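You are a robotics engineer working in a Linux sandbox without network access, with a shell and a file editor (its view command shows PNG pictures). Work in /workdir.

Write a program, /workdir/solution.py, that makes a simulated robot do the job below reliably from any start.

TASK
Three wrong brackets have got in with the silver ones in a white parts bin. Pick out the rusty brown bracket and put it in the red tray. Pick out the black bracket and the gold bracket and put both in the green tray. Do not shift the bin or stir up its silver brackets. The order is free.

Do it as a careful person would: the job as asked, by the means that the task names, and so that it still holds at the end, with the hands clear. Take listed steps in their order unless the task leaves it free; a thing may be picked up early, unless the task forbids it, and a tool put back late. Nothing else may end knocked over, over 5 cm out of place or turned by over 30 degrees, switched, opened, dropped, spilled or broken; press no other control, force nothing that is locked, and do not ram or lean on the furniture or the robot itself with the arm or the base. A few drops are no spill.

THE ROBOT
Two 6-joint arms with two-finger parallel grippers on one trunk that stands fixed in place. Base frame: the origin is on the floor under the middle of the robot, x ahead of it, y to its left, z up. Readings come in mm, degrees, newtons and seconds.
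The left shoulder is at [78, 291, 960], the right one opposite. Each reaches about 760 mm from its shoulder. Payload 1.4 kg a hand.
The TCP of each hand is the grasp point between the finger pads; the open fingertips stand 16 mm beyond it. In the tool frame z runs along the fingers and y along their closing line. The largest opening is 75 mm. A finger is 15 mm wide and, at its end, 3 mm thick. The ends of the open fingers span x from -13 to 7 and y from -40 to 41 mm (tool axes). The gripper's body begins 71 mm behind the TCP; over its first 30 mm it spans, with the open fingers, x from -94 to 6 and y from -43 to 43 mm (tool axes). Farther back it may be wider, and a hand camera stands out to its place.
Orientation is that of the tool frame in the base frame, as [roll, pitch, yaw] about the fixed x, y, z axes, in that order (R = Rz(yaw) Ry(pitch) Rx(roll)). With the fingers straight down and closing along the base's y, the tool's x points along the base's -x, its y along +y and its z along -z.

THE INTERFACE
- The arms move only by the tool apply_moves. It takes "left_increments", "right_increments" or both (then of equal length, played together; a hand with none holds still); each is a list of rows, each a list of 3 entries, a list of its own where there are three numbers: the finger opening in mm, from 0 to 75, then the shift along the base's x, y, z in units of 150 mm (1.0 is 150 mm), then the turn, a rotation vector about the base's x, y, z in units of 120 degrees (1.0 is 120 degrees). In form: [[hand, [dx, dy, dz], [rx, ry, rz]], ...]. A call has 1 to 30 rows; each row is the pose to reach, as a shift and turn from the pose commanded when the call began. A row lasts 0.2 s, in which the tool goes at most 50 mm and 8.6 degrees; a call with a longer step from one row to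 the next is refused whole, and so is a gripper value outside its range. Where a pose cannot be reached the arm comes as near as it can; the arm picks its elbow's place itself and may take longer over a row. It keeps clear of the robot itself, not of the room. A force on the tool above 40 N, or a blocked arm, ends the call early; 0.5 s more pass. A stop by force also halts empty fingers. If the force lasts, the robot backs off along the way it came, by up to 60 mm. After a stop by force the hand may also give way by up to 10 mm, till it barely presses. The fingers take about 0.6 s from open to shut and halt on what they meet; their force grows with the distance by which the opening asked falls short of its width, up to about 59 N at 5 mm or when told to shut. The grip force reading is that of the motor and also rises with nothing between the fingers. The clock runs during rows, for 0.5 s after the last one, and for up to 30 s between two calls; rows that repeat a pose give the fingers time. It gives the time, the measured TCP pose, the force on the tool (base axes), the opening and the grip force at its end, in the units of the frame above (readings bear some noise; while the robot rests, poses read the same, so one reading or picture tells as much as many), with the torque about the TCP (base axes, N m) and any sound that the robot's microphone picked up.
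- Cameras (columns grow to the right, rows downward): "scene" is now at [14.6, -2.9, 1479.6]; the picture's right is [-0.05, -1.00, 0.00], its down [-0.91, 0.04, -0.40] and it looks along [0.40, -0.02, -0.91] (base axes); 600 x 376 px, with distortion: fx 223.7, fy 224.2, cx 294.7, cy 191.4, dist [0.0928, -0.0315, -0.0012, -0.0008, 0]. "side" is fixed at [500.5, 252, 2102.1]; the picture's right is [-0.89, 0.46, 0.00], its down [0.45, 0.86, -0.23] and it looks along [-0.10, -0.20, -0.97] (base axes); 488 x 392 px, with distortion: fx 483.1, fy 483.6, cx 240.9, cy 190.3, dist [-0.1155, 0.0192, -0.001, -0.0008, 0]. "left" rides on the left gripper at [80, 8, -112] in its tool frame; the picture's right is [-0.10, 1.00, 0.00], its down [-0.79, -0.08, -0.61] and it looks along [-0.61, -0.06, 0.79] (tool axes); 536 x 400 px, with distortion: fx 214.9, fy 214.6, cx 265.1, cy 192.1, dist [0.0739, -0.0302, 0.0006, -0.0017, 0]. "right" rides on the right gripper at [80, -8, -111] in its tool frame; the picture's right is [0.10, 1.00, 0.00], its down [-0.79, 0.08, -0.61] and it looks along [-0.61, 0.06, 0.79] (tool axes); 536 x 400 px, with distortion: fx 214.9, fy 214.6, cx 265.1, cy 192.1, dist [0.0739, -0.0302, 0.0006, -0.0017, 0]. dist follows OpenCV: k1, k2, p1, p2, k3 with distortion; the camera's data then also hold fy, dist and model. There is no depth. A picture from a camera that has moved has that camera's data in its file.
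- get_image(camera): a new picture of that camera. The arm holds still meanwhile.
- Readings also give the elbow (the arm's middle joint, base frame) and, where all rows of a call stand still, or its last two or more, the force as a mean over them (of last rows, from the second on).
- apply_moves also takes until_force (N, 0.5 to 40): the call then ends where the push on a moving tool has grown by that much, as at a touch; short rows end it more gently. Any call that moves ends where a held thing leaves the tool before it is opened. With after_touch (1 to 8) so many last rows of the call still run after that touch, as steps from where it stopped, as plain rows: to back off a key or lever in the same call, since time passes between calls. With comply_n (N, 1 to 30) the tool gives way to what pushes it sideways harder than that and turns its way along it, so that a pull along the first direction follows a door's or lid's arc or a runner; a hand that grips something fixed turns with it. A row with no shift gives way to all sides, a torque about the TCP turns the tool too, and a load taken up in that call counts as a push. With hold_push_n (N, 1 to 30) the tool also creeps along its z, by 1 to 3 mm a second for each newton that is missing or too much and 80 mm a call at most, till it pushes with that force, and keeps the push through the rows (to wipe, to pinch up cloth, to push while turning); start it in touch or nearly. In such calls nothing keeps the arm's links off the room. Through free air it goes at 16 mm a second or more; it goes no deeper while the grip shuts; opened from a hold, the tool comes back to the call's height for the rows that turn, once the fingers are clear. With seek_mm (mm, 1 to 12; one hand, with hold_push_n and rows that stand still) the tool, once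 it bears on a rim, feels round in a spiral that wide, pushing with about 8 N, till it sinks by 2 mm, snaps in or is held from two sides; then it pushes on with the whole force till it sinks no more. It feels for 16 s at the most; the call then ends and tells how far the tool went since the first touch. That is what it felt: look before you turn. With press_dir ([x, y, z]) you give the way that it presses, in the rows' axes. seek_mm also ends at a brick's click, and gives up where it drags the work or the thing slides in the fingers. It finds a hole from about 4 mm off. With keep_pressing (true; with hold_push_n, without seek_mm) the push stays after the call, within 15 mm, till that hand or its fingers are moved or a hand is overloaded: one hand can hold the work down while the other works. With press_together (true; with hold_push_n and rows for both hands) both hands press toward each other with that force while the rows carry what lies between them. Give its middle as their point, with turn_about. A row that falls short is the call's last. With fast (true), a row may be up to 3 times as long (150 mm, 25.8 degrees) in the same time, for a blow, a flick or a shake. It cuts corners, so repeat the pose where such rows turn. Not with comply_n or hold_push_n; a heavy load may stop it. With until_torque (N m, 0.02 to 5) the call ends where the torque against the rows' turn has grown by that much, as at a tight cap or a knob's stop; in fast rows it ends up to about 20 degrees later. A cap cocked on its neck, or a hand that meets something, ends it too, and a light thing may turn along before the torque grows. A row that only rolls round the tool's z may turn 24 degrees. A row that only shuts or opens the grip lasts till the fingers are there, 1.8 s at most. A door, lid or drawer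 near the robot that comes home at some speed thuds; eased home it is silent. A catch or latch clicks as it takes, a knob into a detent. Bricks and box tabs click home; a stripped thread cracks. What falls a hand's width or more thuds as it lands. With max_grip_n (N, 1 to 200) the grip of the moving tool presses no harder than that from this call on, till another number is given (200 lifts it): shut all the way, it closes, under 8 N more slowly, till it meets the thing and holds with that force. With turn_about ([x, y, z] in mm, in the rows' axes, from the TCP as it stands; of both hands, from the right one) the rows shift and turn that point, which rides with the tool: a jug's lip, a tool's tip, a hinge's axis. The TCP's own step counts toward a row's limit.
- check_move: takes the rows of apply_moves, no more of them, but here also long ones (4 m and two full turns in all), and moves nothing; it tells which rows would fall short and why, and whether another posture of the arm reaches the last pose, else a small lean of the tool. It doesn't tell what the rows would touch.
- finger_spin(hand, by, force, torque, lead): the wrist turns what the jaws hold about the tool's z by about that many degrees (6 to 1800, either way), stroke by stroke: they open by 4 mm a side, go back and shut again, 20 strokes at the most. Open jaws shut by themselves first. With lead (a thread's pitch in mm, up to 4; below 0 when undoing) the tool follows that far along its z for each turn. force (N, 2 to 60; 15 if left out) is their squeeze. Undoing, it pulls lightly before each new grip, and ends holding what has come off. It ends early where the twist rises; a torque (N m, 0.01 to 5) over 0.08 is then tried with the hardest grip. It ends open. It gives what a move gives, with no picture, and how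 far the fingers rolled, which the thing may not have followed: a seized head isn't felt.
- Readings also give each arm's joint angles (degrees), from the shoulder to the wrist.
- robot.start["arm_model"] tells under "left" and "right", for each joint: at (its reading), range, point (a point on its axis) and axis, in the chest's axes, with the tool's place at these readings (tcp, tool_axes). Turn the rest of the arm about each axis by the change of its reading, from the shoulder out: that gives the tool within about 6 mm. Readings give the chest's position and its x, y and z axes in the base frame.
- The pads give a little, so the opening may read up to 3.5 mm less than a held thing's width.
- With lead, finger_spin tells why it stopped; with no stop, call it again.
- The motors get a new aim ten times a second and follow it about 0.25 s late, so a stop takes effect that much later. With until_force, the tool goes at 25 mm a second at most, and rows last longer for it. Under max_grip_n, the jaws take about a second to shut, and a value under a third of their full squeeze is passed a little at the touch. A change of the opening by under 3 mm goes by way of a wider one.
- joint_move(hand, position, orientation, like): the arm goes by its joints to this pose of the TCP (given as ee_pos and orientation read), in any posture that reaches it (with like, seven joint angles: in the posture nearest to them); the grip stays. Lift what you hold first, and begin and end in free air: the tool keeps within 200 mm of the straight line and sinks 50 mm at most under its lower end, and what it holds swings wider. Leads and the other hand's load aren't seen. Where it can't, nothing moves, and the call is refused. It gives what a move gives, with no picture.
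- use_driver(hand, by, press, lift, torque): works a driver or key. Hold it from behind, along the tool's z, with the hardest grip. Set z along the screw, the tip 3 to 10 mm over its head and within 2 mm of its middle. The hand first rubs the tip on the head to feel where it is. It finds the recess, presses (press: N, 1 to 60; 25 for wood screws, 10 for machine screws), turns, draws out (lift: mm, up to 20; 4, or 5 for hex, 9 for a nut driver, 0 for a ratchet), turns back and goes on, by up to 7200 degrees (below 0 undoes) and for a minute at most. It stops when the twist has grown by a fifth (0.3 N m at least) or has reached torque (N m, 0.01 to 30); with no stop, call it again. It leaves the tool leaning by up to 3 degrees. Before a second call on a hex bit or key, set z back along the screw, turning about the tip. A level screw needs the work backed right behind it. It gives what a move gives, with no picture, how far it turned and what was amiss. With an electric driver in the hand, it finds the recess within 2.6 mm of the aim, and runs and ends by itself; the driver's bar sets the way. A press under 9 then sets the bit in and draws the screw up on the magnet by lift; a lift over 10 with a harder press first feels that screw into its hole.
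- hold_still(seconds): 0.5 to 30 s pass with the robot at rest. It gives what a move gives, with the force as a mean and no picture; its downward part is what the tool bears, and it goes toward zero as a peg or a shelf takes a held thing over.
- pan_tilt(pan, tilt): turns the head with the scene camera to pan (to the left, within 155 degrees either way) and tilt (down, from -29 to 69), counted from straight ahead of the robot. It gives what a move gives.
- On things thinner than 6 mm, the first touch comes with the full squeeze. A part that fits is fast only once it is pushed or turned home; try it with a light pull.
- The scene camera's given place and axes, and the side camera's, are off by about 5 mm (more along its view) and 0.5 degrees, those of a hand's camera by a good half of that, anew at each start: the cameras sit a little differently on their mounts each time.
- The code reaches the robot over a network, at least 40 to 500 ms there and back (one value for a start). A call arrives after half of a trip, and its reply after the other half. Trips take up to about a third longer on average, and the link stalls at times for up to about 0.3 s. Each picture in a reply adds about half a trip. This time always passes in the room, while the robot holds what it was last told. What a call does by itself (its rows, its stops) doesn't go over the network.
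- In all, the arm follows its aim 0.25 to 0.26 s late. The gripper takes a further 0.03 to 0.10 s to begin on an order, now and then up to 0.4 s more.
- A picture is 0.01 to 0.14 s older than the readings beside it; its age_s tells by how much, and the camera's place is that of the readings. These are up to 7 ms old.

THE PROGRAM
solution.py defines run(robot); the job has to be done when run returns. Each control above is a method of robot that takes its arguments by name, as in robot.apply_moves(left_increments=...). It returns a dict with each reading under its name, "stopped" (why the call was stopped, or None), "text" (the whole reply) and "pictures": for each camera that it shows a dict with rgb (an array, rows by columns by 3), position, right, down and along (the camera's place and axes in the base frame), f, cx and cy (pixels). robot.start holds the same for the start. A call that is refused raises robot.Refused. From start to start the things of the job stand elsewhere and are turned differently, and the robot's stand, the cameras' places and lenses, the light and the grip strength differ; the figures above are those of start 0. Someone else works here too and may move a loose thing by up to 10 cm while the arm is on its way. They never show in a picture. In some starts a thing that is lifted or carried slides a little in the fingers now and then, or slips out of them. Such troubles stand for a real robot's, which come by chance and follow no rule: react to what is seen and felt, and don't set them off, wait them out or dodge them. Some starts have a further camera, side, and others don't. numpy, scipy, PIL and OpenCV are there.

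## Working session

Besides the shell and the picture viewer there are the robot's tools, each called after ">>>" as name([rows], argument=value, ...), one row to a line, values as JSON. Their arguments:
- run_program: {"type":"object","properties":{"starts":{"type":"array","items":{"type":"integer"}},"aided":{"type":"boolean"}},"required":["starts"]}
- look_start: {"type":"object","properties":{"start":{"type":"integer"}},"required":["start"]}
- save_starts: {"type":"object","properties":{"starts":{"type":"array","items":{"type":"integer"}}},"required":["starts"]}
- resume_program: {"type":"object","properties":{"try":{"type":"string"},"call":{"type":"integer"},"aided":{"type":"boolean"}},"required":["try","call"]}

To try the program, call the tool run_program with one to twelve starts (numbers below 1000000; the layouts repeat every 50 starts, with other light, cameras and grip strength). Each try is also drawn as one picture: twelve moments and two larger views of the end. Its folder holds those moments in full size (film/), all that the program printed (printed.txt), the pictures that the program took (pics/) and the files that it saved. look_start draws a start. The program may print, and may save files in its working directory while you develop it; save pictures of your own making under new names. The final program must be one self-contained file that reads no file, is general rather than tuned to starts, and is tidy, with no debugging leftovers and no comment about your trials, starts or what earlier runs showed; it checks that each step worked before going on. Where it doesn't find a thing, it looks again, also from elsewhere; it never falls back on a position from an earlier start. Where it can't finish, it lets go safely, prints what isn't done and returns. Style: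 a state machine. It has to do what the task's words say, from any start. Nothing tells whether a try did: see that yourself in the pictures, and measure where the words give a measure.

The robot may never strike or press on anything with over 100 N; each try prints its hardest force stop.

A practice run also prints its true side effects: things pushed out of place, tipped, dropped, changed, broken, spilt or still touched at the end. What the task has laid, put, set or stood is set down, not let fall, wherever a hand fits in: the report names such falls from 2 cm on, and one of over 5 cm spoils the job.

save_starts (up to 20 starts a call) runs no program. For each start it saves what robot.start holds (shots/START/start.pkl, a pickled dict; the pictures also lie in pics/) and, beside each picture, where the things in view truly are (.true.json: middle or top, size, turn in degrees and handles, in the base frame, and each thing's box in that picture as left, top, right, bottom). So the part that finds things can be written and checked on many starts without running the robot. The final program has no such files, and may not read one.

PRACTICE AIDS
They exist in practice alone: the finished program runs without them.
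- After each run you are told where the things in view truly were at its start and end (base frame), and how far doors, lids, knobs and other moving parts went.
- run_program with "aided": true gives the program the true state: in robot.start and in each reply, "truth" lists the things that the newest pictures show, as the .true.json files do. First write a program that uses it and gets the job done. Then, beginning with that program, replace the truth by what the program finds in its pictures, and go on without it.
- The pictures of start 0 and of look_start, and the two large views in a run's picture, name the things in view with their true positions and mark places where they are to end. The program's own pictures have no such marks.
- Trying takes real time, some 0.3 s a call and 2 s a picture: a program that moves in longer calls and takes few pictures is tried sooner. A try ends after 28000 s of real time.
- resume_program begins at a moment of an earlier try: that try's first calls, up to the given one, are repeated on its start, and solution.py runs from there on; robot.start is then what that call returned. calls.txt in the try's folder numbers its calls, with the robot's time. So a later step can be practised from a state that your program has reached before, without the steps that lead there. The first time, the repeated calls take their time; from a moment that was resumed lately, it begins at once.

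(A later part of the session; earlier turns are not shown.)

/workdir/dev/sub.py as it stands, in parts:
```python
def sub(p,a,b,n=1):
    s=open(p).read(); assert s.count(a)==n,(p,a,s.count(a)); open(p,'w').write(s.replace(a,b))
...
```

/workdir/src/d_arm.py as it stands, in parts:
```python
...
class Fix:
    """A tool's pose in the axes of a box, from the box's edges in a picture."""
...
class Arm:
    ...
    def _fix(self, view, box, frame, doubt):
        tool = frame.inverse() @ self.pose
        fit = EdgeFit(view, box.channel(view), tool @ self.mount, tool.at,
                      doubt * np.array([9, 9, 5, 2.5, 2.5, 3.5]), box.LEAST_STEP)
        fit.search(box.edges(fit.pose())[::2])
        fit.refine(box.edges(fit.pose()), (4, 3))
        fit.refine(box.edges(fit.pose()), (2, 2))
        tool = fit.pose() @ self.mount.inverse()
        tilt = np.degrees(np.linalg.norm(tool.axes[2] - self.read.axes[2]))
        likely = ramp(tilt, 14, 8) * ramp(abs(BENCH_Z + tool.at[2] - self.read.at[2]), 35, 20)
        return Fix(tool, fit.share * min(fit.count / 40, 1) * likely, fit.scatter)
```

```bash
cd /workdir && cat src/e_job.py dev/wrap.py dev/mk.sh
```

```text
# ---------------------------------------------------------------- plans

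@dataclass
class Reach:
    """A way to bring the fingertips down on a spot."""
    spot: Spot
    yaw: float          # of the hand, from the spot's
    lean: float
    opening: float

    def pose(self, gap):
        return self.spot.frame @ tip_pose(gap * UP - 2 * heading(self.yaw), tool_axes(self.yaw, self.lean))

    @property
    def overhead(self):
        return TRAVEL_Z - self.spot.frame.at[2]

    def option(self, cost, obstacles, load=np.empty((0, 3))):
        """This reach as an option for Arm.cheapest, the dearer the nearer it comes to an obstacle."""
        points = self.pose(0).place(np.vstack([hand_points(self.opening), load]))
        room = min(obstacle.clearance(points) for obstacle in obstacles)
        if room < -3:
            return []
        return [(cost + 3 * max(5 - room, 0) + 0.5 * max(15 - room, 0), [self.pose(self.overhead), self.pose(0)], self)]


@dataclass
class Lead:
    """Points on a support, in its axes, where a bracket has yet to be looked for."""
    support: Support
    points: np.ndarray
    looks: int = 3
    close: bool = False     # they surround a bracket that was seen in part


def in_plain_view(points, camera, boxes):
    """Which points a hand's camera shows on the near side of its fingers."""
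    x, y, z = camera.local(points).T
    plain = (np.abs(x) < 0.9 * z) & (-0.8 * z < y) & (y < -0.1 * z)
    return plain & ~np.any([box.hides(points, camera.at) for box in boxes], axis=0)


def lookout_options(arm, lead, boxes, eyes):
    """Poses of the hand from which to view a lead, the cheaper the more they show and the farther from earlier eyes."""
    points = lead.support.frame.place(lead.points)
    middle = points.mean(axis=0)
    options = []
    for swing, lean, extra, aim in product((0, -30, 30), (-5, 5, 15, 25, 35), (0, 40, 80), (6, 14, 22)):
        yaw = bearing(middle - arm.base) + swing
        pose = tip_pose((TRAVEL_Z + extra) * UP, tool_axes(yaw, lean))
        eye = pose.place(arm.mount.at)
        back = (eye[2] - middle[2]) * np.tan(np.radians(lean + aim))
        pose = pose.shifted((middle - back * heading(yaw) - eye) * [1, 1, 0])
        camera = pose @ arm.mount
        shown = in_plain_view(points, camera, boxes).mean()
        cut_off = sum(y < -0.85 * z for _, y, z in camera.local(lead.support.rim))
        stale = sum(ramp(np.linalg.norm(camera.at - earlier), 60, 15) for earlier in eyes)
        cost = 40 * (1 - shown) + 3 * cut_off + 12 * stale + 0.04 * extra + 0.02 * abs(swing) + 0.1 * abs(lean - 15)
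        if shown > 0.2:
            options.append((cost, [pose], pose))
    return options


def grip_options(bracket, obstacles):
    """Grips across the bracket or, at a price, on its ends; one that failed costs more."""
    options = []
    for yaw, slack, lean in product((0, 90, 180, 270), (11, 7), range(6, 43, 3)):
        endwise = yaw % 180 != 0
        reach = Reach(bracket.spot, yaw, lean, (34 if endwise else 14) + slack)
        pose = reach.pose(0)
        failures = sum(distance(pose.at, failed.at) < 12 and abs(pose.axes[:, 1] @ failed.axes[:, 1]) > 0.8
                       for failed in bracket.failed_grips)
        options += reach.option(12 * endwise + 8 * (slack < 11) + 0.2 * abs(lean - 15) + 8 * failures, obstacles)
    return options


def set_down_options(arm, support, obstacles, load, grip, leave_room):
    """Ways to set a load down on a support, if possible with the lean at which it was gripped."""
    radial = bearing(support.frame.at - arm.base) - support.yaw
    options = []
    for x, y, swing, lean in product((-22, 0, 22), (-6, 0, 6), (0, -20, 20, -40, 40), range(6, 43, 6)):
        reach = Reach(Spot(support, np.array([x, y], float), radial + swing), 0, lean, grip.opening)
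        cost = 0.2 * abs(lean - grip.lean) + 0.04 * abs(swing) + 0.1 * np.hypot(x, y) + 20 * (leave_room and x == 0)
        options += reach.option(cost, obstacles, load)
    return options


# ---------------------------------------------------------------- the job

class State(Enum):
    SURVEY = auto()         # find the bin and the trays
    CHOOSE = auto()         # the next bracket, and the arm for it
    LOOK_OUT = auto()       # bring the camera to where the bracket may be
    INSPECT = auto()        # is it there? In its tray, it is done
    APPROACH = auto()
    DESCEND = auto()
    GRIP = auto()
    CARRY = auto()
    LOWER = auto()
    RELEASE = auto()
    RECOVER = auto()        # after a setback
    FINISH = auto()
    END = auto()


class Job:
    PATIENCE = 8            # setbacks with one bracket till it is given up

    def __init__(self, robot):
        self.robot = robot
        self.arms = [Arm(robot, side) for side in ("left", "right")]
        self.bin, red, green = Bin("bin"), Tray("red"), Tray("green")
        self.all_boxes = [self.bin, red, green]
        self.brackets = [Bracket(colour, Spot(self.bin, np.zeros(2), 0.0), tray)
                         for colour, tray in (("rusty", red), ("gold", green), ("black", green))]
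        self.bracket, self.arm = self.brackets[0], self.arms[0]
        self.leads = []
        self.eyes = []          # where the camera has looked out from since the last pick
        self.reach = None       # the one under way
        self.held_by = None     # the reach by which the bracket in the hand was gripped ...
        self.load = None        # ... and that bracket's outline, tool axes

    def run(self):
        state = State.SURVEY
        while state is not State.END:
            try:
                state = getattr(self, state.name.lower())()
            except (Setback, self.robot.Refused) as trouble:
                self.bracket.troubles.append(str(trouble))
                stuck = len(self.bracket.troubles) > 2 * self.PATIENCE
                state = State.FINISH if stuck else State.RECOVER

    @property
    def boxes(self):
        """Those that have been found."""
        return [box for box in self.all_boxes if box.xy is not None]

    def obstacles(self):
        return self.boxes + [other.spot for other in self.brackets if other.done]

    def worth_trying(self, bracket):
        return not bracket.done and len(bracket.troubles) <= self.PATIENCE and bracket.tray.xy is not None

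    # Finding things

    def overviews(self):
        """Views of the bench, from ever other places."""
        first_pan = self.robot.start["head pan, tilt"][0]
        for swing, pan in ((45, first_pan), (0, first_pan + 40), (85, first_pan - 40)):
            for arm in self.arms:
                arm.park(swing)
            self.robot.pan_tilt(pan=pan, tilt=58)
            for camera in ("scene", "side"):
                if camera in self.robot.start["pictures"]:
                    yield View(self.robot.get_image(camera=camera)["pictures"][camera])
            for arm in self.arms:
                yield arm.look()

    def survey(self):
        points = grid(range(-100, 800, SEEK_STEP), range(-900, 900, SEEK_STEP), [0])[:, :2]
        nearest = np.min([distance(points, arm.base) for arm in self.arms], axis=0)
        points = points[(150 < nearest) & (nearest < REACH) & (distance(points, [0, 0]) > TRUNK)]
        for view in self.overviews():
            for box in self.all_boxes:
                if box.certainty < 1:
                    box.seek(view, points)
            if all(box.certainty >= 1 for box in self.all_boxes):
                break
        if self.bin.xy is None:
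            return State.FINISH
        for box in self.boxes:
            box.certainty = 1.0
        return State.CARRY if self.arm.holding else State.CHOOSE

    def see(self, support):
        """A picture from the hand, with the arm's pose corrected by the support or by a box near it."""
        view, yaw = self.arm.look(), support.yaw
        if isinstance(support, Patch):
            box = min(self.boxes, key=lambda each: distance(each.xy, self.arm.tip))
            if in_plain_view(box.rim, view.pose, []).sum() > 2:
                self.arm.locate(view, box)
        elif not self.arm.locate(view, support):
            support.certainty = 0.0 if self.arm.is_high else 1.0
            raise Setback(f"the {support.name} was not where it had been seen")
        elif abs(wrap(support.yaw - yaw)) > 45:
            raise Setback(f"the {support.name} was turned otherwise than it had seemed")
        return view

    def begin_search(self):
        """Lists where to look for the bracket: where it was left, twice, and then what is near."""
        left_on, middle = self.bracket.left_at.support, self.bracket.left_at.frame.at[:2]
        patches = [Patch(middle + shift[:2], self.boxes) for shift in grid(*[(0, -140, 140)] * 2, [0])]
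        near = [each for each in self.boxes + patches if distance(each.xy, middle) < 220 and each is not left_on]
        near.sort(key=lambda each: distance(each.xy, middle) - each.FLOOR[0])
        leads = [Lead(each, each.floor_points()) for each in [left_on, left_on] + near]
        self.leads = [lead for lead in leads if len(lead.points) > 5]

    def choose(self):
        for bracket in filter(self.worth_trying, self.brackets):
            ends = np.array([bracket.spot.frame.at[:2], bracket.tray.xy])
            arms = [arm for arm in self.arms if arm not in bracket.unfit_arms and distance(ends[0], arm.base) < REACH]
            if arms:
                self.bracket, self.arm = bracket, min(arms, key=lambda arm: distance(ends, arm.base).max())
                for arm in self.arms:
                    if arm is not self.arm:
                        arm.park()
                self.begin_search()
                return State.LOOK_OUT
        return State.FINISH

    def give_way(self, reason):
        """Leaves the bracket to the other arm."""
        self.bracket.unfit_arms.append(self.arm)
        raise Setback(f"the {self.arm.side} arm {reason}")

    def look_out(self):
        while self.leads:
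            pose = self.arm.cheapest(lookout_options(self.arm, self.leads[0], self.boxes, self.eyes))
            if pose is not None:
                self.eyes.append(pose.place(self.arm.mount.at))
                self.arm.travel(pose, WIDE_OPEN)
                return State.INSPECT
            self.leads.pop(0)
        self.give_way("didn't find it")

    def inspect(self):
        bracket, lead = self.bracket, self.leads.pop(0)
        view = self.see(lead.support)
        found = bracket.sight(view, lead.support)
        if found is None:
            unseen = ~in_plain_view(lead.support.frame.place(lead.points), view.pose, self.boxes)
            if unseen.sum() > 2 and lead.looks > 1:
                self.leads.insert(0, Lead(lead.support, lead.points[unseen], lead.looks - 1))
            return State.LOOK_OUT
        bracket.spot = found
        if lead.support is bracket.tray and bracket.may_stay:
            bracket.done = True
            return State.CHOOSE
        if lead.close or found.shows_whole(view):
            return State.APPROACH
        surround = lead.support.frame.local(found.frame.place(ring(28, 12, 2, 5)))
        self.leads.insert(0, Lead(lead.support, surround, 1, close=True))
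        return State.LOOK_OUT

    # Going to a spot

    def miss(self, gap):
        return np.linalg.norm(self.arm.tip - self.reach.pose(gap).place(TIP))

    def follow(self, view):
        """Refines the spot of a bracket to be picked, lengthwise only if all of it shows. Gives the change in mm."""
        spot = self.bracket.spot
        if self.arm.holding or spot.shown(view) < 0.6:
            return 0.0
        found = self.bracket.sight(view, spot.support, near=spot)
        if found is None:
            raise Setback("it was not where it had been seen")
        before, across = spot.frame.place(Bracket.OUTLINE), heading(spot.yaw + 90)[:2]
        spot.xy = found.xy if found.shows_whole(view) else spot.xy + across * (across @ (found.xy - spot.xy))
        spot.yaw += wrap(found.yaw - spot.yaw, 180)
        return distance(before, spot.frame.place(Bracket.OUTLINE)).max()

    def go_over(self, options):
        """Brings the hand over the spot of the best reach, planning anew where the picture shows it elsewhere."""
        for _ in range(4):
            self.reach = reach = self.arm.cheapest(options())
            if reach is None:
                return False
            self.arm.travel(reach.pose(reach.overhead), None if self.arm.holding else reach.opening)
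            if self.follow(self.see(reach.spot.support)) < 5 and self.miss(reach.overhead) < 14:
                return True
        raise Setback("the hand didn't get over its goal")

    def steer(self, gap, tolerance):
        """Brings the fingertips to a gap over the spot, looking after each move."""
        for _ in range(3):
            self.arm.move(self.reach.pose(gap), np.clip(gap / 2, 6, 16))
            view = self.see(self.reach.spot.support)
            if gap > 10 and self.follow(view) > 9:
                raise Setback("it had moved")
            if self.miss(gap) < tolerance:
                return
            if self.miss(gap) > 4 * tolerance:
                break
        raise Setback("the hand didn't get down to its goal")

    # Picking up

    def approach(self):
        bracket = self.bracket
        bracket.may_stay = bracket.spot.support is bracket.tray     # it fell in: one try to set it down properly
        if not self.go_over(lambda: grip_options(bracket, self.obstacles())):
            if bracket.may_stay:
                return State.CHOOSE
            self.give_way("can't grip it")
        return State.DESCEND

    def descend(self):
        self.steer(32, 6)
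        self.steer(13, 3)
        self.bracket.failed_grips.append(self.reach.pose(0))
        if isinstance(self.reach.spot.support, Patch):
            self.arm.move(self.reach.pose(-2 - 2 * len(self.bracket.failed_grips)), 5)      # no box tells the height
        else:
            self.steer(0, 3.5)
        return State.GRIP

    def grip(self):
        arm, reach = self.arm, self.reach
        self.held_by = reach
        self.load = reach.pose(0).local(reach.spot.frame.place(Bracket.OUTLINE))
        arm.grip(0)
        if not reach.opening - 20 < arm.width < reach.opening - 5:
            arm.grip(reach.opening)
            raise Setback("the grip missed")
        self.bracket.failed_grips.clear()
        self.eyes.clear()
        self.bracket.may_stay = False
        arm.lift()
        return State.CARRY

    # Setting down

    def check_hold(self):
        if not self.arm.holding:
            raise Setback("it slipped out of the fingers")

    def carry(self):
        def toward(support):
            more = any(other.tray is support and other is not self.bracket for other in waiting)
            return self.go_over(
                lambda: set_down_options(self.arm, support, self.obstacles(), self.load, self.held_by, more))

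        self.check_hold()
        waiting = list(filter(self.worth_trying, self.brackets))
        if not (self.bracket in waiting and toward(self.bracket.tray)):
            self.bracket.unfit_arms.append(self.arm)
            before_bin = self.bin.xy - 120 * heading(bearing(self.bin.xy))[:2]
            if not toward(Patch(before_bin, self.boxes)):
                raise Setback("there was no place to set it down")
        return State.LOWER

    def lower(self):
        lowest = (self.reach.pose(0).place(self.load)[:, 2] - self.reach.spot.frame.at[2]).min()
        self.check_hold()
        self.steer(36, 6)
        self.steer(14 - lowest, 4)
        self.arm.move(self.reach.pose(2.5 - lowest), 5)
        self.check_hold()
        return State.RELEASE

    def release(self):
        bracket, spot = self.bracket, self.reach.spot
        bracket.spot = bracket.left_at = spot
        bracket.may_stay = True
        self.arm.grip(self.arm.width + 9)
        self.arm.lift()
        if spot.support is not bracket.tray:
            return State.CHOOSE
        self.begin_search()
        return State.INSPECT

    # Troubles and the end

    def recover(self):
        arm = self.arm
        arm.grip(arm.opening)
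        if arm.opening == 0 and not arm.holding:
            below = [box for box in self.boxes if (np.abs(box.frame.local(arm.tip)[:2]) < box.OUTER).all()]
            support = below[0] if below else Patch(arm.tip[:2], self.boxes)
            self.bracket.spot = self.bracket.left_at = Spot(support, support.frame.local(arm.tip)[:2], 0.0)
            arm.opening = self.held_by.opening
        arm.lift()
        if any(box.certainty < 1 for box in self.boxes) or self.bin.xy is None:
            return State.SURVEY
        return State.CARRY if arm.holding else State.CHOOSE

    def finish(self):
        for arm in self.arms:
            try:
                arm.park()
            except (Setback, self.robot.Refused) as trouble:
                print(f"The {arm.side} hand is not drawn back: {trouble}")
        for box in self.all_boxes:
            if box.xy is None:
                print(f"The {box.name} was not found.")
        for bracket in self.brackets:
            if not bracket.done:
                print(f"Not done: the {bracket.colour} bracket is not known to be in the {bracket.tray.name}.",
                      *bracket.troubles[-1:])
        return State.END


def run(robot):
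    Job(robot).run()

# ======== development wrapper
import pickle as _pk, time as _tm, traceback as _tb
_run = run
NOTES = []; TRACE = []
def say(*a):
    TRACE.append('%3d ' % (len(REC.log) - 1) + ' '.join(str(x) for x in a))
class _Rec:
    def __init__(s, r): s._r = r; s.start = r.start; s.Refused = r.Refused; s.log = [('start', {}, r.start)]; s.hook = None
    def __getattr__(s, n):
        f = getattr(s._r, n)
        def g(**k):
            if s.hook: k = s.hook(n, k) or k
            try: o = f(**k)
            except s.Refused as e:
                say('REFUSED', n, e); raise
            s.log.append((n, k, o))
            if n == 'check_move' and 'every row is in reach' not in o['text']: say('   check:', o['text'][:150].replace('\n', ' '))
            elif o.get('stopped') or 'out of reach' in o['text']: say('   STOP', o.get('stopped'), [l for l in o['text'].split('\n') if not l.startswith(('left_', 'right_', 'clock', 'chest', 'head'))])
            elif 'sound' in o['text'] or 'heard' in o['text']: say('   SOUND', [l for l in o['text'].split('\n') if 'sound' in l or 'heard' in l])
            return o
        return g
def _spy(cls, name, after):
    f = getattr(cls, name)
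    def g(self, *a, **k):
        o = f(self, *a, **k); after(self, o, *a, **k); return o
    setattr(cls, name, g)
round = lambda v, n=None, _r=round: _r(float(v), n)
_r1 = lambda v: np.round(v, 1).tolist()
def _state(name):
    f = getattr(Job, name)
    def g(self):
        globals()['JOB'] = self
        say(name.upper(), self.bracket.colour, self.arm.side, 'w', self.arm.width)
        try: return f(self)
        except (Setback, self.robot.Refused) as e:
            say('SETBACK', e); print('SETBACK', len(REC.log), name, self.bracket.colour, e); raise
    setattr(Job, name, g)
for _s in State:
    if _s is not State.END: _state(_s.name.lower())
_FITS = []
_spy(Arm, '_fix', lambda s, o, *a: _FITS.append(float(round(float(o.quality), 2))))
def _loc(a, ok, view, box):
    _M.clear()
    say('   locate', box.name, ok, _FITS[:], 'box', _r1(box.xy), _r1(box.yaw), 'm%.2f' % box.margin if box.margin < 9 else '', 'tip', _r1(box.frame.local(a.tip) - box.FLOOR_Z * UP), 'lvl', _r1(turn_of(a.level)[:2]), _r1(a.rise), 'J', _r1(a.angles), 'F', a.reply[a.side + '_contact_force'])
    NOTES.append(dict(tag=JOB.bracket.colour, i=len(REC.log) - 1, side=a.side, pose=(a.pose.at, a.pose.axes), mount=(a.mount.at, a.mount.axes), width=a.width, ok=ok, box=(box.name, box.xy, box.yaw), fits=_FITS[:], holding=a.holding))
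    _FITS.clear()
_spy(Arm, 'locate', _loc)
_spy(Arm, '_calibrate', lambda a, o, v: say('   calib', a.side, a.calibrated, _r1(a.mount.at)))
_M = []
_match = match
def match(*a, **k):
    o = _match(*a, **k); _M.append(o); return o
def _sight(b, o, view, support, near=None):
    c = [m.contrast for m in _M[-4:] if o is None or m.xy is o.xy]; _M.clear(); c = round(float(max(c + [0])), 2); w = o and bool(o.shows_whole(view))
    say('   sight', b.colour, support.name, near is not None, c, o and (w, _r1(o.xy), _r1(o.yaw)))
    SIGHTS.append(dict(i=len(REC.log) - 1, colour=b.colour, support=(support.name, support.xy, support.yaw), pose=(view.pose.at, view.pose.axes), side=JOB.arm.side, tool=(JOB.arm.pose.at, JOB.arm.pose.axes), width=JOB.arm.width, near=near and (near.xy, near.yaw), found=o and (c, w, o.xy, o.yaw), done=[k.colour for k in JOB.brackets if k.done], boxes=[(x.name, x.xy, x.yaw) for x in JOB.boxes]))
SIGHTS = []
_spy(Bracket, 'sight', _sight)
_spy(Box, 'seek', lambda b, o, *a: say('   seek', b.name, round(b.certainty, 2), 'm%.2f' % b.margin, b.xy is not None and _r1(b.xy), _r1(b.yaw)))
def _plan(a, o, options):
    if isinstance(o, Reach): say('   plan', len(options), 'cost', [round(float(c), 1) for c, _, p in options if p is o], o.spot.support.name, _r1(o.spot.xy), _r1(o.spot.yaw), 'yaw', o.yaw, 'lean', o.lean, 'open', o.opening)
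    elif o is None: say('   plan NONE', len(options))
    else: say('   look', len(options), 'cost', [round(float(c), 1) for c, _, p in options if p is o], _r1(o.place(TIP)), 'lean', _r1(np.degrees(np.arccos(-o.axes[2, 2]))))
_spy(Arm, 'cheapest', _plan)
def _slim(r):
    return r
def run(robot):
    rec = _Rec(robot); globals()['REC'] = rec; t = _tm.process_time()
    if 'HOOK' in globals(): rec.hook = HOOK
    try: _run(rec)
    except Exception:
        say(_tb.format_exc()); raise
    finally:
        open('trace.txt', 'w').write('\n'.join(TRACE) + '\n')
        _pk.dump((rec.log, NOTES, SIGHTS), open('log.pkl', 'wb'))
        print('calls', len(rec.log), 'cpu', round(_tm.process_time() - t), 'done', [b.done for b in JOB.brackets])
cd /workdir; cat src/[a-e]_*.py dev/wrap.py $@ > solution.py; python -c "import ast;ast.parse(open('solution.py').read())"
```

```bash
cd /workdir && cat dev/sub.py dev/stat.py && python - <<'E'
import sys; sys.path.append('dev')
from sub import *
sub(D, "        return Fix(tool, fit.share * min(fit.count / 40, 1) * likely, fit.scatter)",
 "        enough = min(fit.count / (80 if self.is_high else 60), 1)\n        return Fix(tool, fit.share * enough * likely, fit.scatter)")
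E
sh dev/mk.sh; cat dev/rep.py
```

```text
def sub(p,a,b,n=1):
    s=open(p).read(); assert s.count(a)==n,(p,a,s.count(a)); open(p,'w').write(s.replace(a,b))
A,B,C,D,E=['/workdir/src/'+f for f in ('a_core.py','b_box.py','c_bracket.py','d_arm.py','e_job.py')]
import pickle,sys,glob,numpy as np
np.set_printoptions(suppress=True,precision=1,linewidth=220)
for run in sorted(glob.glob(f'runs/{sys.argv[1]}*')):
    log,N,S=pickle.load(open(run+'/log.pkl','rb'))
    out=[]
    for nm in ('bin','red','green'):
        P=np.array([[*n['box'][1],n['box'][2]] for n in N if nm in n['box'][0] and n['ok']]); f=[max(n['fits']) for n in N if nm in n['box'][0]]
        if len(P): out.append('%s span %s minfit %.2f'%(nm,np.ptp(P[:,:2],axis=0),min(f)))
    home={'rusty':27,'black':0,'gold':-27}
    e=[np.r_[min((s['found'][2]*k-[-24,home[s['colour']]] for k in (1,-1)),key=np.linalg.norm),(s['found'][3]+90)%180-90] for s in S if s['found'] and s['support'][0]=='bin']
    W=[]
    for n in N:
        if n['holding']:
            if not W or W[-1][0]!=n['tag']: W.append([n['tag']])
            W[-1].append(n['width'])
    print(run[5:],' | '.join(out),'sight err',np.abs(e).max(0),'minc %.2f'%min(s['found'][0] for s in S if s['found']),'w',[(min(w[1:]),max(w[1:])) for w in W],'side' if 'side' in log[0][2]['pictures'] else '')
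# replay of seek + locate over logged runs: python dev/rep.py run [run..]  (V=1 prints each)
from data import *
import os,data
class R:
    Refused=Exception
def replay(run,verbose=False,only=None,limit=140):
    log,N,S=load(run); r=R(); r.start=log[0][2]; job=Job(r)
    points = grid(range(-100, 800, SEEK_STEP), range(-900, 900, SEEK_STEP), [0])[:, :2]
    nearest = np.min([distance(points, arm.base) for arm in job.arms], axis=0)
    points = points[(150 < nearest) & (nearest < REACH) & (distance(points, [0, 0]) > 250)]
    cache=f'/tmp/seek_{run}.pkl'
    if not os.path.exists(cache):
        for n,k,o in log[:N[0]['i']]:
            if n=='get_image' and k['camera'] in('scene','side'):
                for b in job.all_boxes:
                    if b.certainty<1: b.seek(View(o['pictures'][k['camera']]),points)
        pickle.dump([(b.xy,b.yaw,b.margin) for b in job.all_boxes],open(cache+str(os.getpid()),'wb')); os.rename(cache+str(os.getpid()),cache)
    for b,(xy,yaw,m) in zip(job.all_boxes,pickle.load(open(cache,'rb'))): b.xy,b.yaw,b.margin=xy,yaw,m
    if os.environ.get('FLIP'): job.bin.yaw+=90; job.bin.margin=0.1
    out=[]
    fits=[]; f0=Arm._fix
    def spy(s,*a):
        o=f0(s,*a); fits.append(round(float(o.quality),2)); return o
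    Arm._fix=spy
    for n in N:
        if n['i']>int(os.environ.get('LIMIT',limit)): break
        if only and only not in n['box'][0]: continue
        arm=job.arms[n['side']=='right']; arm.mount=Pose(*n['mount']); arm.calibrated=True
        arm.reply=[o for nm,k,o in log[:n['i']] if nm in('apply_moves','joint_move')][-1]
        arm.opening=0 if n['holding'] else 75
        class RR:
            def get_image(s,camera): return log[n['i']][2]
        arm.robot=RR(); view=arm.look()
        box=[b for b in job.all_boxes if b.name==n['box'][0]][0]
        fits.clear(); t=time.process_time(); ok=arm.locate(view,box); t=time.process_time()-t
        tip=box.frame.local(arm.tip)-box.FLOOR_Z*UP
        old=mkbox(*n['box']); oldtip=old.frame.local(Pose(*n['pose']).place(TIP))-box.FLOOR_Z*UP
        if abs(wrap(old.yaw-box.yaw))>45: oldtip=oldtip@turn(np.round((box.yaw-old.yaw)/90)*90*UP)
        out.append(dict(n,ok=ok,fits=fits[:],tip=tip,oldtip=oldtip,lvl=turn_of(arm.level)[:2],rise=arm.rise,pose=(arm.pose.at,arm.pose.axes),box=(box.name,box.xy,box.yaw),oldfits=n['fits']))
        odd=not ok or max(fits)<0.85 or np.abs(tip-oldtip).max()>3
        if verbose or odd: print(run,n['i'],n['side'][0],box.name,ok,fits,'m%.2f'%box.margin,'old',[float(x) for x in n['fits']],'box',box.xy,round(box.yaw,1),'tip',tip,'d',tip-oldtip,'lvl',out[-1]['lvl'],round(arm.rise,1),'%.1fs'%t,flush=True)
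    Arm._fix=f0
    pickle.dump(out,open(f'/tmp/rep{os.environ.get("TAG","")}_{run}.pkl','wb'))
    for nm in ('bin','red','green'):
        s=[max(o['fits']) for o in out if nm in o['box'][0]]
        if s: print('   ==',run,nm,len(s),'mean %.2f min %.2f'%(np.mean(s),min(s)),flush=True)
if __name__=='__main__':
    for run in sys.argv[1:]: replay(run,bool(os.environ.get('V')),os.environ.get('ONLY'))
```

```bash
cd /workdir && export PYTHONPATH=$PYTHONPATH:dev && python - <<'E'
from sub import *
sub(D, "(80 if self.is_high else 60)", "(80 if self.is_high else 45)")
E
sh dev/mk.sh; rm -f /tmp/seek_*; (LIMIT=30 python dev/rep.py 016_start337 016_start328 016_start332 016_start333 > /tmp/r1.txt 2>&1 &  LIMIT=30 FLIP=1 TAG=f python dev/rep.py 016_start337 016_start328 016_start332 016_start333 > /tmp/r2.txt 2>&1; wait); cat /tmp/r1.txt; echo; cat /tmp/r2.txt
```

```text
016_start337 9 r bin True [0.97, 0.89] m0.16 old [0.88] box [396.5  29.6] 1.2 tip [-19.4 -23.6  67.6] d [ 5.3 -6.9  6.6] lvl [-1.2  2.5] -2.4 0.5s
016_start337 12 r bin True [1.0, 0.68, 0.78, 0.79] m0.46 old [0.96] box [397.3  28.6] 1.0 tip [-27.2  19.9  74.8] d [-0.7  0.9 10.9] lvl [-1.3  1.9] -2.6 1.2s
016_start337 14 r bin True [1.0] m0.46 old [0.96] box [396.8  29.3] 1.2 tip [-32.9  26.1  42.6] d [-1.5  2.3  8. ] lvl [-1.6  1.8] -3.1 0.2s
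016_start337 16 r bin True [0.98] m0.46 old [0.85] box [396.9  29.5] 1.2 tip [-33.   26.8  21.6] d [-2.3  2.7  5.6] lvl [-1.6  1.8] -3.1 0.2s
016_start337 18 r bin True [0.99] m0.46 old [0.87] box [397.3  28.6] 1.1 tip [-33.4  27.9  21. ] d [-1.5  3.2  5. ] lvl [-1.7  1.8] -2.8 0.2s
016_start337 20 r bin True [1.0] m0.46 old [0.9] box [396.7  29. ] 1.3 tip [-32.3  28.1  19.9] d [-1.1  3.3  4.3] lvl [-1.7  1.9] -3.2 0.2s
016_start337 22 r bin True [0.97] m0.46 old [0.89] box [397.   29.2] 1.4 tip [-33.6  26.5   2.2] d [-1.7  1.9  3. ] lvl [-1.9  1.8] -3.2 0.2s
   == 016_start337 bin 7 mean 0.99 min 0.97
   == 016_start337 red 2 mean 0.97 min 0.96
   == 016_start328 bin 5 mean 0.97 min 0.94
   == 016_start328 red 3 mean 0.90 min 0.89
   == 016_start332 bin 6 mean 0.98 min 0.96
   == 016_start332 red 2 mean 0.97 min 0.95
   == 016_start333 bin 6 mean 0.96 min 0.91
   == 016_start333 red 2 mean 0.92 min 0.90

016_start337 12 r bin True [0.85, 0.77, 0.84, 0.07, 0.19, 1.0] m0.22 old [0.96] box [397.3  28.2] -178.9 tip [ 27.1 -20.2  74.5] d [ 0.7 -1.3 10.7] lvl [-1.6  1.9] -2.8 1.5s
016_start337 14 r bin True [1.0] m0.22 old [0.96] box [396.8  29.3] -178.8 tip [ 32.9 -26.1  42.5] d [ 1.5 -2.3  8. ] lvl [-1.7  1.7] -3.2 0.2s
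016_start337 16 r bin True [0.98] m0.22 old [0.85] box [396.9  29.5] -178.8 tip [ 33.  -26.8  21.6] d [ 2.3 -2.7  5.6] lvl [-1.6  1.8] -3.1 0.2s
016_start337 18 r bin True [0.98] m0.22 old [0.87] box [397.2  28.6] -178.8 tip [ 33.4 -27.9  20.9] d [ 1.5 -3.2  4.9] lvl [-1.8  1.8] -2.9 0.2s
016_start337 20 r bin True [1.0] m0.22 old [0.9] box [396.7  29. ] -178.7 tip [ 32.3 -28.1  19.9] d [ 1.1 -3.3  4.3] lvl [-1.7  1.9] -3.2 0.2s
016_start337 22 r bin True [0.97] m0.22 old [0.89] box [397.   29.2] -178.6 tip [ 33.6 -26.5   2.2] d [ 1.7 -1.9  3. ] lvl [-1.9  1.8] -3.2 0.2s
   == 016_start337 bin 7 mean 0.99 min 0.97
   == 016_start337 red 2 mean 0.98 min 0.97
   == 016_start328 bin 5 mean 0.97 min 0.93
   == 016_start328 red 3 mean 0.89 min 0.88
   == 016_start332 bin 6 mean 0.99 min 0.97
   == 016_start332 red 2 mean 0.97 min 0.94
   == 016_start333 bin 6 mean 0.96 min 0.90
   == 016_start333 red 2 mean 0.92 min 0.89
```

>>> run_program(starts=[337,328,437,411,415,427,402,408])

```text
start 337: the program ran to its end; ended at 161 s after 88 calls; force stops 0; side effects: none; picture: runs/017_start337/film.png
truly, at the start (base frame, mm): black bracket middle [376.0, 20.0, 824.0], turned 0.0 degrees; pass tray middle [385.0, 279.0, 794.0], turned 30.0 degrees; yellow zinc bracket middle [376.0, -7.0, 824.0], turned 0.0 degrees; rusty bracket middle [376.0, 47.0, 824.0], turned 0.0 degrees; reject tray middle [305.0, -116.0, 794.0], turned 155.0 degrees; steel bracket middle [424.0, 57.0, 824.0], turned -179.0 degrees; steel bracket middle [428.0, 41.0, 824.0], turned 177.0 degrees; steel bracket middle [424.0, -19.0, 826.0], turned -13.0 degrees; steel bracket middle [423.0, -2.0, 829.0], turned 153.0 degrees; steel bracket middle [422.0, 1.0, 829.0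], turned 153.0 degrees; steel bracket middle [427.0, -18.0, 824.0], turned -11.0 degrees; steel bracket middle [417.0, 12.0, 824.0], turned 117.0 degrees; steel bracket middle [435.0, 26.0, 826.0], turned -93.0 degrees; steel bracket middle [425.0, 12.0, 827.0], turned 165.0 degrees; white parts bin middle [400.0, 20.0, 813.0], turned -90.0 degrees; steel bracket middle [442.0, 3.0, 831.0], turned 85.0 degrees
truly, at the end (base frame, mm): black bracket middle [401.0, 295.0, 788.0], turned -44.0 degrees; pass tray middle [385.0, 279.0, 794.0], turned 30.0 degrees; yellow zinc bracket middle [364.0, 269.0, 788.0], turned -4.0 degrees; rusty bracket middle [304.0, -117.0, 788.0], turned 59.0 degrees; reject tray middle [305.0, -116.0, 794.0], turned 155.0 degrees; pocket tray middle [582.0, 480.0, 784.0], turned -90.0 degrees; steel bracket middle [571.0, 340.0, 783.0], turned 8.0 degrees; sample button middle [553.0, 655.0, 821.0], slid to -0.0 (shut 0.0, open 2.0); lamp plug middle [564.0, -694.0, 832.0], turned 180.0 degrees; steel bracket middle [571.0, 274.0, 784.0], turned -26.0 degrees
truly, parts that move: sample button slides from 0 (shut) to 2 (open) mm: -0 at the start, -0 to -0 on the way, -0 at the end
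calls 89 cpu 23 done [True, True, True]

start 328: the program ran to its end; ended at 156 s after 96 calls; force stops 0; side effects: none; picture: runs/017_start328/film.png
truly, at the start (base frame, mm): black bracket middle [287.0, 315.0, 824.0], turned 45.0 degrees; pass tray middle [136.0, 537.0, 794.0], turned -118.0 degrees; yellow zinc bracket middle [306.0, 296.0, 824.0], turned 45.0 degrees; rusty bracket middle [268.0, 334.0, 824.0], turned 45.0 degrees; reject tray middle [409.0, 93.0, 794.0], turned 132.0 degrees; steel bracket middle [334.0, 334.0, 829.0], turned -162.0 degrees; steel bracket middle [336.0, 333.0, 829.0], turned -162.0 degrees; steel bracket middle [327.0, 345.0, 827.0], turned -150.0 degrees; steel bracket middle [322.0, 339.0, 824.0], turned 162.0 degrees; steel bracket middle [309.0, 366.0, 824.0], turned -138.0 degrees; steel bracket middle [346.0, 350.0, 831.0], turned 130.0 degrees; steel bracket middle [324.0, 361.0, 826.0], turned -48.0 degrees; steel bracket middle [295.0, 376.0, 824.0], turned -134.0 degrees; steel bracket middle [349.0, 322.0, 826.0], turned 32.0 degrees; steel bracket middle [350.0, 325.0, 824.0], turned 34.0 degrees; white parts bin middle [304.0, 332.0, 813.0], turned -45.0 degrees
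truly, at the end (base frame, mm): black bracket middle [145.0, 552.0, 789.0], turned 77.0 degrees; pass tray middle [136.0, 537.0, 794.0], turned -118.0 degrees; yellow zinc bracket middle [126.0, 516.0, 788.0], turned 77.0 degrees; rusty bracket middle [408.0, 96.0, 788.0], turned -31.0 degrees; reject tray middle [409.0, 93.0, 794.0], turned 132.0 degrees; steel bracket middle [295.0, 376.0, 824.0], turned -134.0 degrees; steel bracket middle [309.0, 366.0, 824.0], turned -138.0 degrees; steel bracket middle [324.0, 361.0, 826.0], turned -48.0 degrees; steel bracket middle [327.0, 345.0, 827.0], turned -150.0 degrees; steel bracket middle [346.0, 350.0, 831.0], turned 131.0 degrees; white parts bin middle [304.0, 332.0, 813.0], turned -45.0 degrees; steel bracket middle [349.0, 322.0, 826.0], turned 32.0 degrees; steel bracket middle [246.0, 633.0, 784.0], turned 19.0 degrees; steel bracket middle [336.0, 619.0, 784.0], turned -40.0 degrees; steel bracket middle [198.0, 680.0, 783.0], turned 53.0 degrees; steel bracket middle [357.0, 711.0, 784.0], turned -30.0 degrees
truly, parts that move: right cupboard left door turns from 0 (shut) to 100 (open) degrees: 0 at the start, 0 to 0 on the way, 0 at the end
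calls 97 cpu 26 done [True, True, True]

start 437: the program ran to its end; ended at 153 s after 88 calls; force stops 0; side effects: none; picture: runs/017_start437/film.png
truly, at the start (base frame, mm): black bracket middle [376.0, 20.0, 824.0], turned 0.0 degrees; pass tray middle [385.0, 279.0, 794.0], turned 30.0 degrees; yellow zinc bracket middle [376.0, -7.0, 824.0], turned 0.0 degrees; rusty bracket middle [376.0, 47.0, 824.0], turned 0.0 degrees; reject tray middle [305.0, -116.0, 794.0], turned 155.0 degrees; steel bracket middle [424.0, 57.0, 824.0], turned -179.0 degrees; steel bracket middle [428.0, 41.0, 824.0], turned 177.0 degrees; steel bracket middle [424.0, -19.0, 826.0], turned -13.0 degrees; steel bracket middle [423.0, -2.0, 829.0], turned 153.0 degrees; steel bracket middle [422.0, 1.0, 829.0], turned 153.0 degrees; steel bracket middle [417.0, 12.0, 824.0], turned 117.0 degrees; steel bracket middle [435.0, 26.0, 826.0], turned -93.0 degrees; white parts bin middle [400.0, 20.0, 813.0], turned -90.0 degrees; steel bracket middle [425.0, 12.0, 827.0], turned 165.0 degrees; steel bracket middle [442.0, 3.0, 831.0], turned 85.0 degrees; steel bracket middle [571.0, 274.0, 784.0], turned -26.0 degrees
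truly, at the end (base frame, mm): black bracket middle [403.0, 290.0, 788.0], turned -44.0 degrees; pass tray middle [385.0, 279.0, 794.0], turned 30.0 degrees; yellow zinc bracket middle [366.0, 268.0, 788.0], turned -4.0 degrees; rusty bracket middle [305.0, -114.0, 789.0], turned 58.0 degrees; reject tray middle [305.0, -116.0, 794.0], turned 155.0 degrees; pocket tray middle [582.0, 480.0, 784.0], turned -90.0 degrees; steel bracket middle [571.0, 340.0, 783.0], turned 8.0 degrees; lamp plug middle [564.0, -694.0, 832.0], turned -180.0 degrees; steel bracket middle [571.0, 274.0, 784.0], turned -26.0 degrees
truly, parts that move: sample button slides from 0 (shut) to 2 (open) mm: -0 at the start, -0 to -0 on the way, -0 at the end; right cupboard left door turns from 0 (shut) to 100 (open) degrees: 0 at the start, 0 to 0 on the way, 0 at the end
calls 89 cpu 22 done [True, True, True]

start 411: the program ran to its end; ended at 144 s after 86 calls; force stops 0; side effects: none; picture: runs/017_start411/film.png
truly, at the start (base frame, mm): black bracket middle [426.0, 20.0, 824.0], turned 0.0 degrees; pass tray middle [473.0, 290.0, 794.0], turned 110.0 degrees; yellow zinc bracket middle [426.0, -7.0, 824.0], turned 0.0 degrees; rusty bracket middle [426.0, 47.0, 824.0], turned 0.0 degrees; reject tray middle [495.0, -135.0, 794.0], turned -76.0 degrees; steel bracket middle [474.0, -19.0, 826.0], turned -13.0 degrees; steel bracket middle [473.0, -2.0, 829.0], turned 153.0 degrees; steel bracket middle [472.0, 1.0, 829.0], turned 153.0 degrees; steel bracket middle [467.0, 12.0, 824.0], turned 117.0 degrees; white parts bin middle [450.0, 20.0, 813.0], turned -90.0 degrees; steel bracket middle [475.0, 12.0, 827.0], turned 165.0 degrees; steel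 bracket middle [474.0, 57.0, 824.0], turned -179.0 degrees; steel bracket middle [492.0, 3.0, 831.0], turned 85.0 degrees; steel bracket middle [478.0, 41.0, 824.0], turned 177.0 degrees; steel bracket middle [485.0, 26.0, 826.0], turned -93.0 degrees; steel bracket middle [621.0, 274.0, 784.0], turned -26.0 degrees
truly, at the end (base frame, mm): black bracket middle [481.0, 270.0, 788.0], turned 16.0 degrees; pass tray middle [473.0, 290.0, 794.0], turned 110.0 degrees; yellow zinc bracket middle [459.0, 308.0, 788.0], turned 0.0 degrees; rusty bracket middle [497.0, -136.0, 788.0], turned 18.0 degrees; reject tray middle [495.0, -135.0, 794.0], turned -76.0 degrees
calls 87 cpu 23 done [True, True, True]

start 415: the program ran to its end; ended at 140 s after 92 calls; force stops 0; side effects: none; picture: runs/017_start415/film.png
truly, at the start (base frame, mm): black bracket middle [476.0, 70.0, 824.0], turned 0.0 degrees; pass tray middle [563.0, 270.0, 794.0], turned 68.0 degrees; yellow zinc bracket middle [476.0, 43.0, 824.0], turned 0.0 degrees; rusty bracket middle [476.0, 97.0, 824.0], turned 0.0 degrees; reject tray middle [453.0, -74.0, 794.0], turned -115.0 degrees; steel bracket middle [524.0, 107.0, 824.0], turned -179.0 degrees; steel bracket middle [528.0, 91.0, 824.0], turned 177.0 degrees; white parts bin middle [500.0, 70.0, 813.0], turned -90.0 degrees; steel bracket middle [517.0, 62.0, 824.0], turned 117.0 degrees; steel bracket middle [524.0, 31.0, 826.0], turned -13.0 degrees; steel bracket middle [535.0, 76.0, 826.0], turned -93.0 degrees; steel bracket middle [525.0, 62.0, 827.0], turned 165.0 degrees; steel bracket middle [523.0, 48.0, 829.0], turned 153.0 degrees; steel bracket middle [522.0, 51.0, 829.0], turned 153.0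 degrees; steel bracket middle [542.0, 53.0, 831.0], turned 85.0 degrees; steel bracket middle [671.0, 323.0, 784.0], turned -26.0 degrees
truly, at the end (base frame, mm): black bracket middle [553.0, 250.0, 788.0], turned -4.0 degrees; pass tray middle [563.0, 270.0, 794.0], turned 68.0 degrees; yellow zinc bracket middle [576.0, 292.0, 789.0], turned -4.0 degrees; rusty bracket middle [453.0, -73.0, 788.0], turned -21.0 degrees; reject tray middle [453.0, -74.0, 794.0], turned -115.0 degrees
calls 93 cpu 23 done [True, True, True]

start 427: the program ran to its end; ended at 177 s after 94 calls; force stops 0; side effects: none; picture: runs/017_start427/film.png
truly, at the start (base frame, mm): black bracket middle [476.0, 70.0, 824.0], turned 0.0 degrees; pass tray middle [413.0, 273.0, 794.0], turned -130.0 degrees; yellow zinc bracket middle [476.0, 43.0, 824.0], turned 0.0 degrees; rusty bracket middle [476.0, 97.0, 824.0], turned 0.0 degrees; reject tray middle [459.0, -188.0, 794.0], turned -166.0 degrees; steel bracket middle [524.0, 107.0, 824.0], turned -179.0 degrees; white parts bin middle [500.0, 70.0, 813.0], turned -90.0 degrees; steel bracket middle [528.0, 91.0, 824.0], turned 177.0 degrees; steel bracket middle [517.0, 62.0, 824.0], turned 117.0 degrees; steel bracket middle [525.0, 62.0, 827.0], turned 165.0 degrees; steel bracket middle [522.0, 51.0, 829.0], turned 153.0 degrees; steel bracket middle [523.0, 48.0, 829.0], turned 153.0 degrees; steel bracket middle [535.0, 76.0, 826.0], turned -93.0 degrees; steel bracket middle [524.0, 31.0, 826.0], turned -13.0 degrees; steel bracket middle [542.0, 53.0, 831.0], turned 85.0 degrees
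truly, at the end (base frame, mm): black bracket middle [429.0, 289.0, 789.0], turned -21.0 degrees; pass tray middle [413.0, 273.0, 794.0], turned -130.0 degrees; yellow zinc bracket middle [394.0, 261.0, 788.0], turned -6.0 degrees; rusty bracket middle [458.0, -192.0, 788.0], turned 13.0 degrees; reject tray middle [459.0, -188.0, 794.0], turned -166.0 degrees
truly, parts that move: lamp button slides from 0 (shut) to 2 (open) mm: -0 at the start, -0 to -0 on the way, -0 at the end; right cupboard left door turns from 0 (shut) to 100 (open) degrees: 0 at the start, 0 to 0 on the way, 0 at the end
calls 95 cpu 26 done [True, True, True]

start 402: the program ran to its end; ended at 162 s after 106 calls; force stops 0; side effects: none; picture: runs/017_start402/film.png
truly, at the start (base frame, mm): black bracket middle [476.0, -30.0, 824.0], turned 0.0 degrees; pass tray middle [529.0, 153.0, 794.0], turned 12.0 degrees; yellow zinc bracket middle [476.0, -57.0, 824.0], turned 0.0 degrees; rusty bracket middle [476.0, -3.0, 824.0], turned 0.0 degrees; reject tray middle [491.0, -188.0, 794.0], turned 51.0 degrees; steel bracket middle [524.0, 7.0, 824.0], turned -179.0 degrees; white parts bin middle [500.0, -30.0, 813.0], turned -90.0 degrees; steel bracket middle [528.0, -9.0, 824.0], turned 177.0 degrees; steel bracket middle [517.0, -38.0, 824.0], turned 117.0 degrees; steel bracket middle [525.0, -38.0, 827.0], turned 165.0 degrees; steel bracket middle [522.0, -49.0, 829.0], turned 153.0 degrees; steel bracket middle [523.0, -52.0, 829.0], turned 153.0 degrees; steel bracket middle [535.0, -24.0, 826.0], turned -93.0 degrees; steel bracket middle [524.0, -69.0, 826.0], turned -13.0 degrees; steel bracket middle [527.0, -68.0, 824.0], turned -11.0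 degrees; steel bracket middle [542.0, -47.0, 831.0], turned 85.0 degrees
truly, at the end (base frame, mm): black bracket middle [506.0, 150.0, 788.0], turned -17.0 degrees; pass tray middle [529.0, 153.0, 794.0], turned 12.0 degrees; yellow zinc bracket middle [550.0, 151.0, 788.0], turned -20.0 degrees; rusty bracket middle [489.0, -187.0, 788.0], turned -29.0 degrees; reject tray middle [491.0, -188.0, 794.0], turned 51.0 degrees
calls 107 cpu 28 done [True, True, True]

start 408: the program ran to its end; ended at 159 s after 94 calls; force stops 0; side effects: none; picture: runs/017_start408/film.png
truly, at the start (base frame, mm): black bracket middle [526.0, 20.0, 824.0], turned 0.0 degrees; pass tray middle [471.0, 257.0, 794.0], turned 136.0 degrees; yellow zinc bracket middle [526.0, -7.0, 824.0], turned 0.0 degrees; rusty bracket middle [526.0, 47.0, 824.0], turned 0.0 degrees; reject tray middle [474.0, -217.0, 794.0], turned -113.0 degrees; steel bracket middle [574.0, 57.0, 824.0], turned -179.0 degrees; white parts bin middle [550.0, 20.0, 813.0], turned -90.0 degrees; steel bracket middle [574.0, -19.0, 826.0], turned -13.0 degrees; steel bracket middle [572.0, 1.0, 829.0], turned 153.0 degrees; steel bracket middle [573.0, -2.0, 829.0], turned 153.0 degrees; steel bracket middle [567.0, 12.0, 824.0], turned 117.0 degrees; steel bracket middle [578.0, 41.0, 824.0], turned 177.0 degrees; steel bracket middle [577.0, -18.0, 824.0], turned -11.0 degrees; steel bracket middle [575.0, 12.0, 827.0], turned 165.0 degrees; steel bracket middle [585.0, 26.0, 826.0], turned -93.0 degrees; steel bracket middle [592.0, 3.0, 831.0], turned 85.0 degrees
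truly, at the end (base frame, mm): black bracket middle [454.0, 272.0, 788.0], turned -5.0 degrees; pass tray middle [471.0, 257.0, 794.0], turned 136.0 degrees; yellow zinc bracket middle [490.0, 246.0, 788.0], turned -2.0 degrees; rusty bracket middle [474.0, -217.0, 788.0], turned -27.0 degrees; reject tray middle [474.0, -217.0, 794.0], turned -113.0 degrees
calls 95 cpu 29 done [True, True, True]
```

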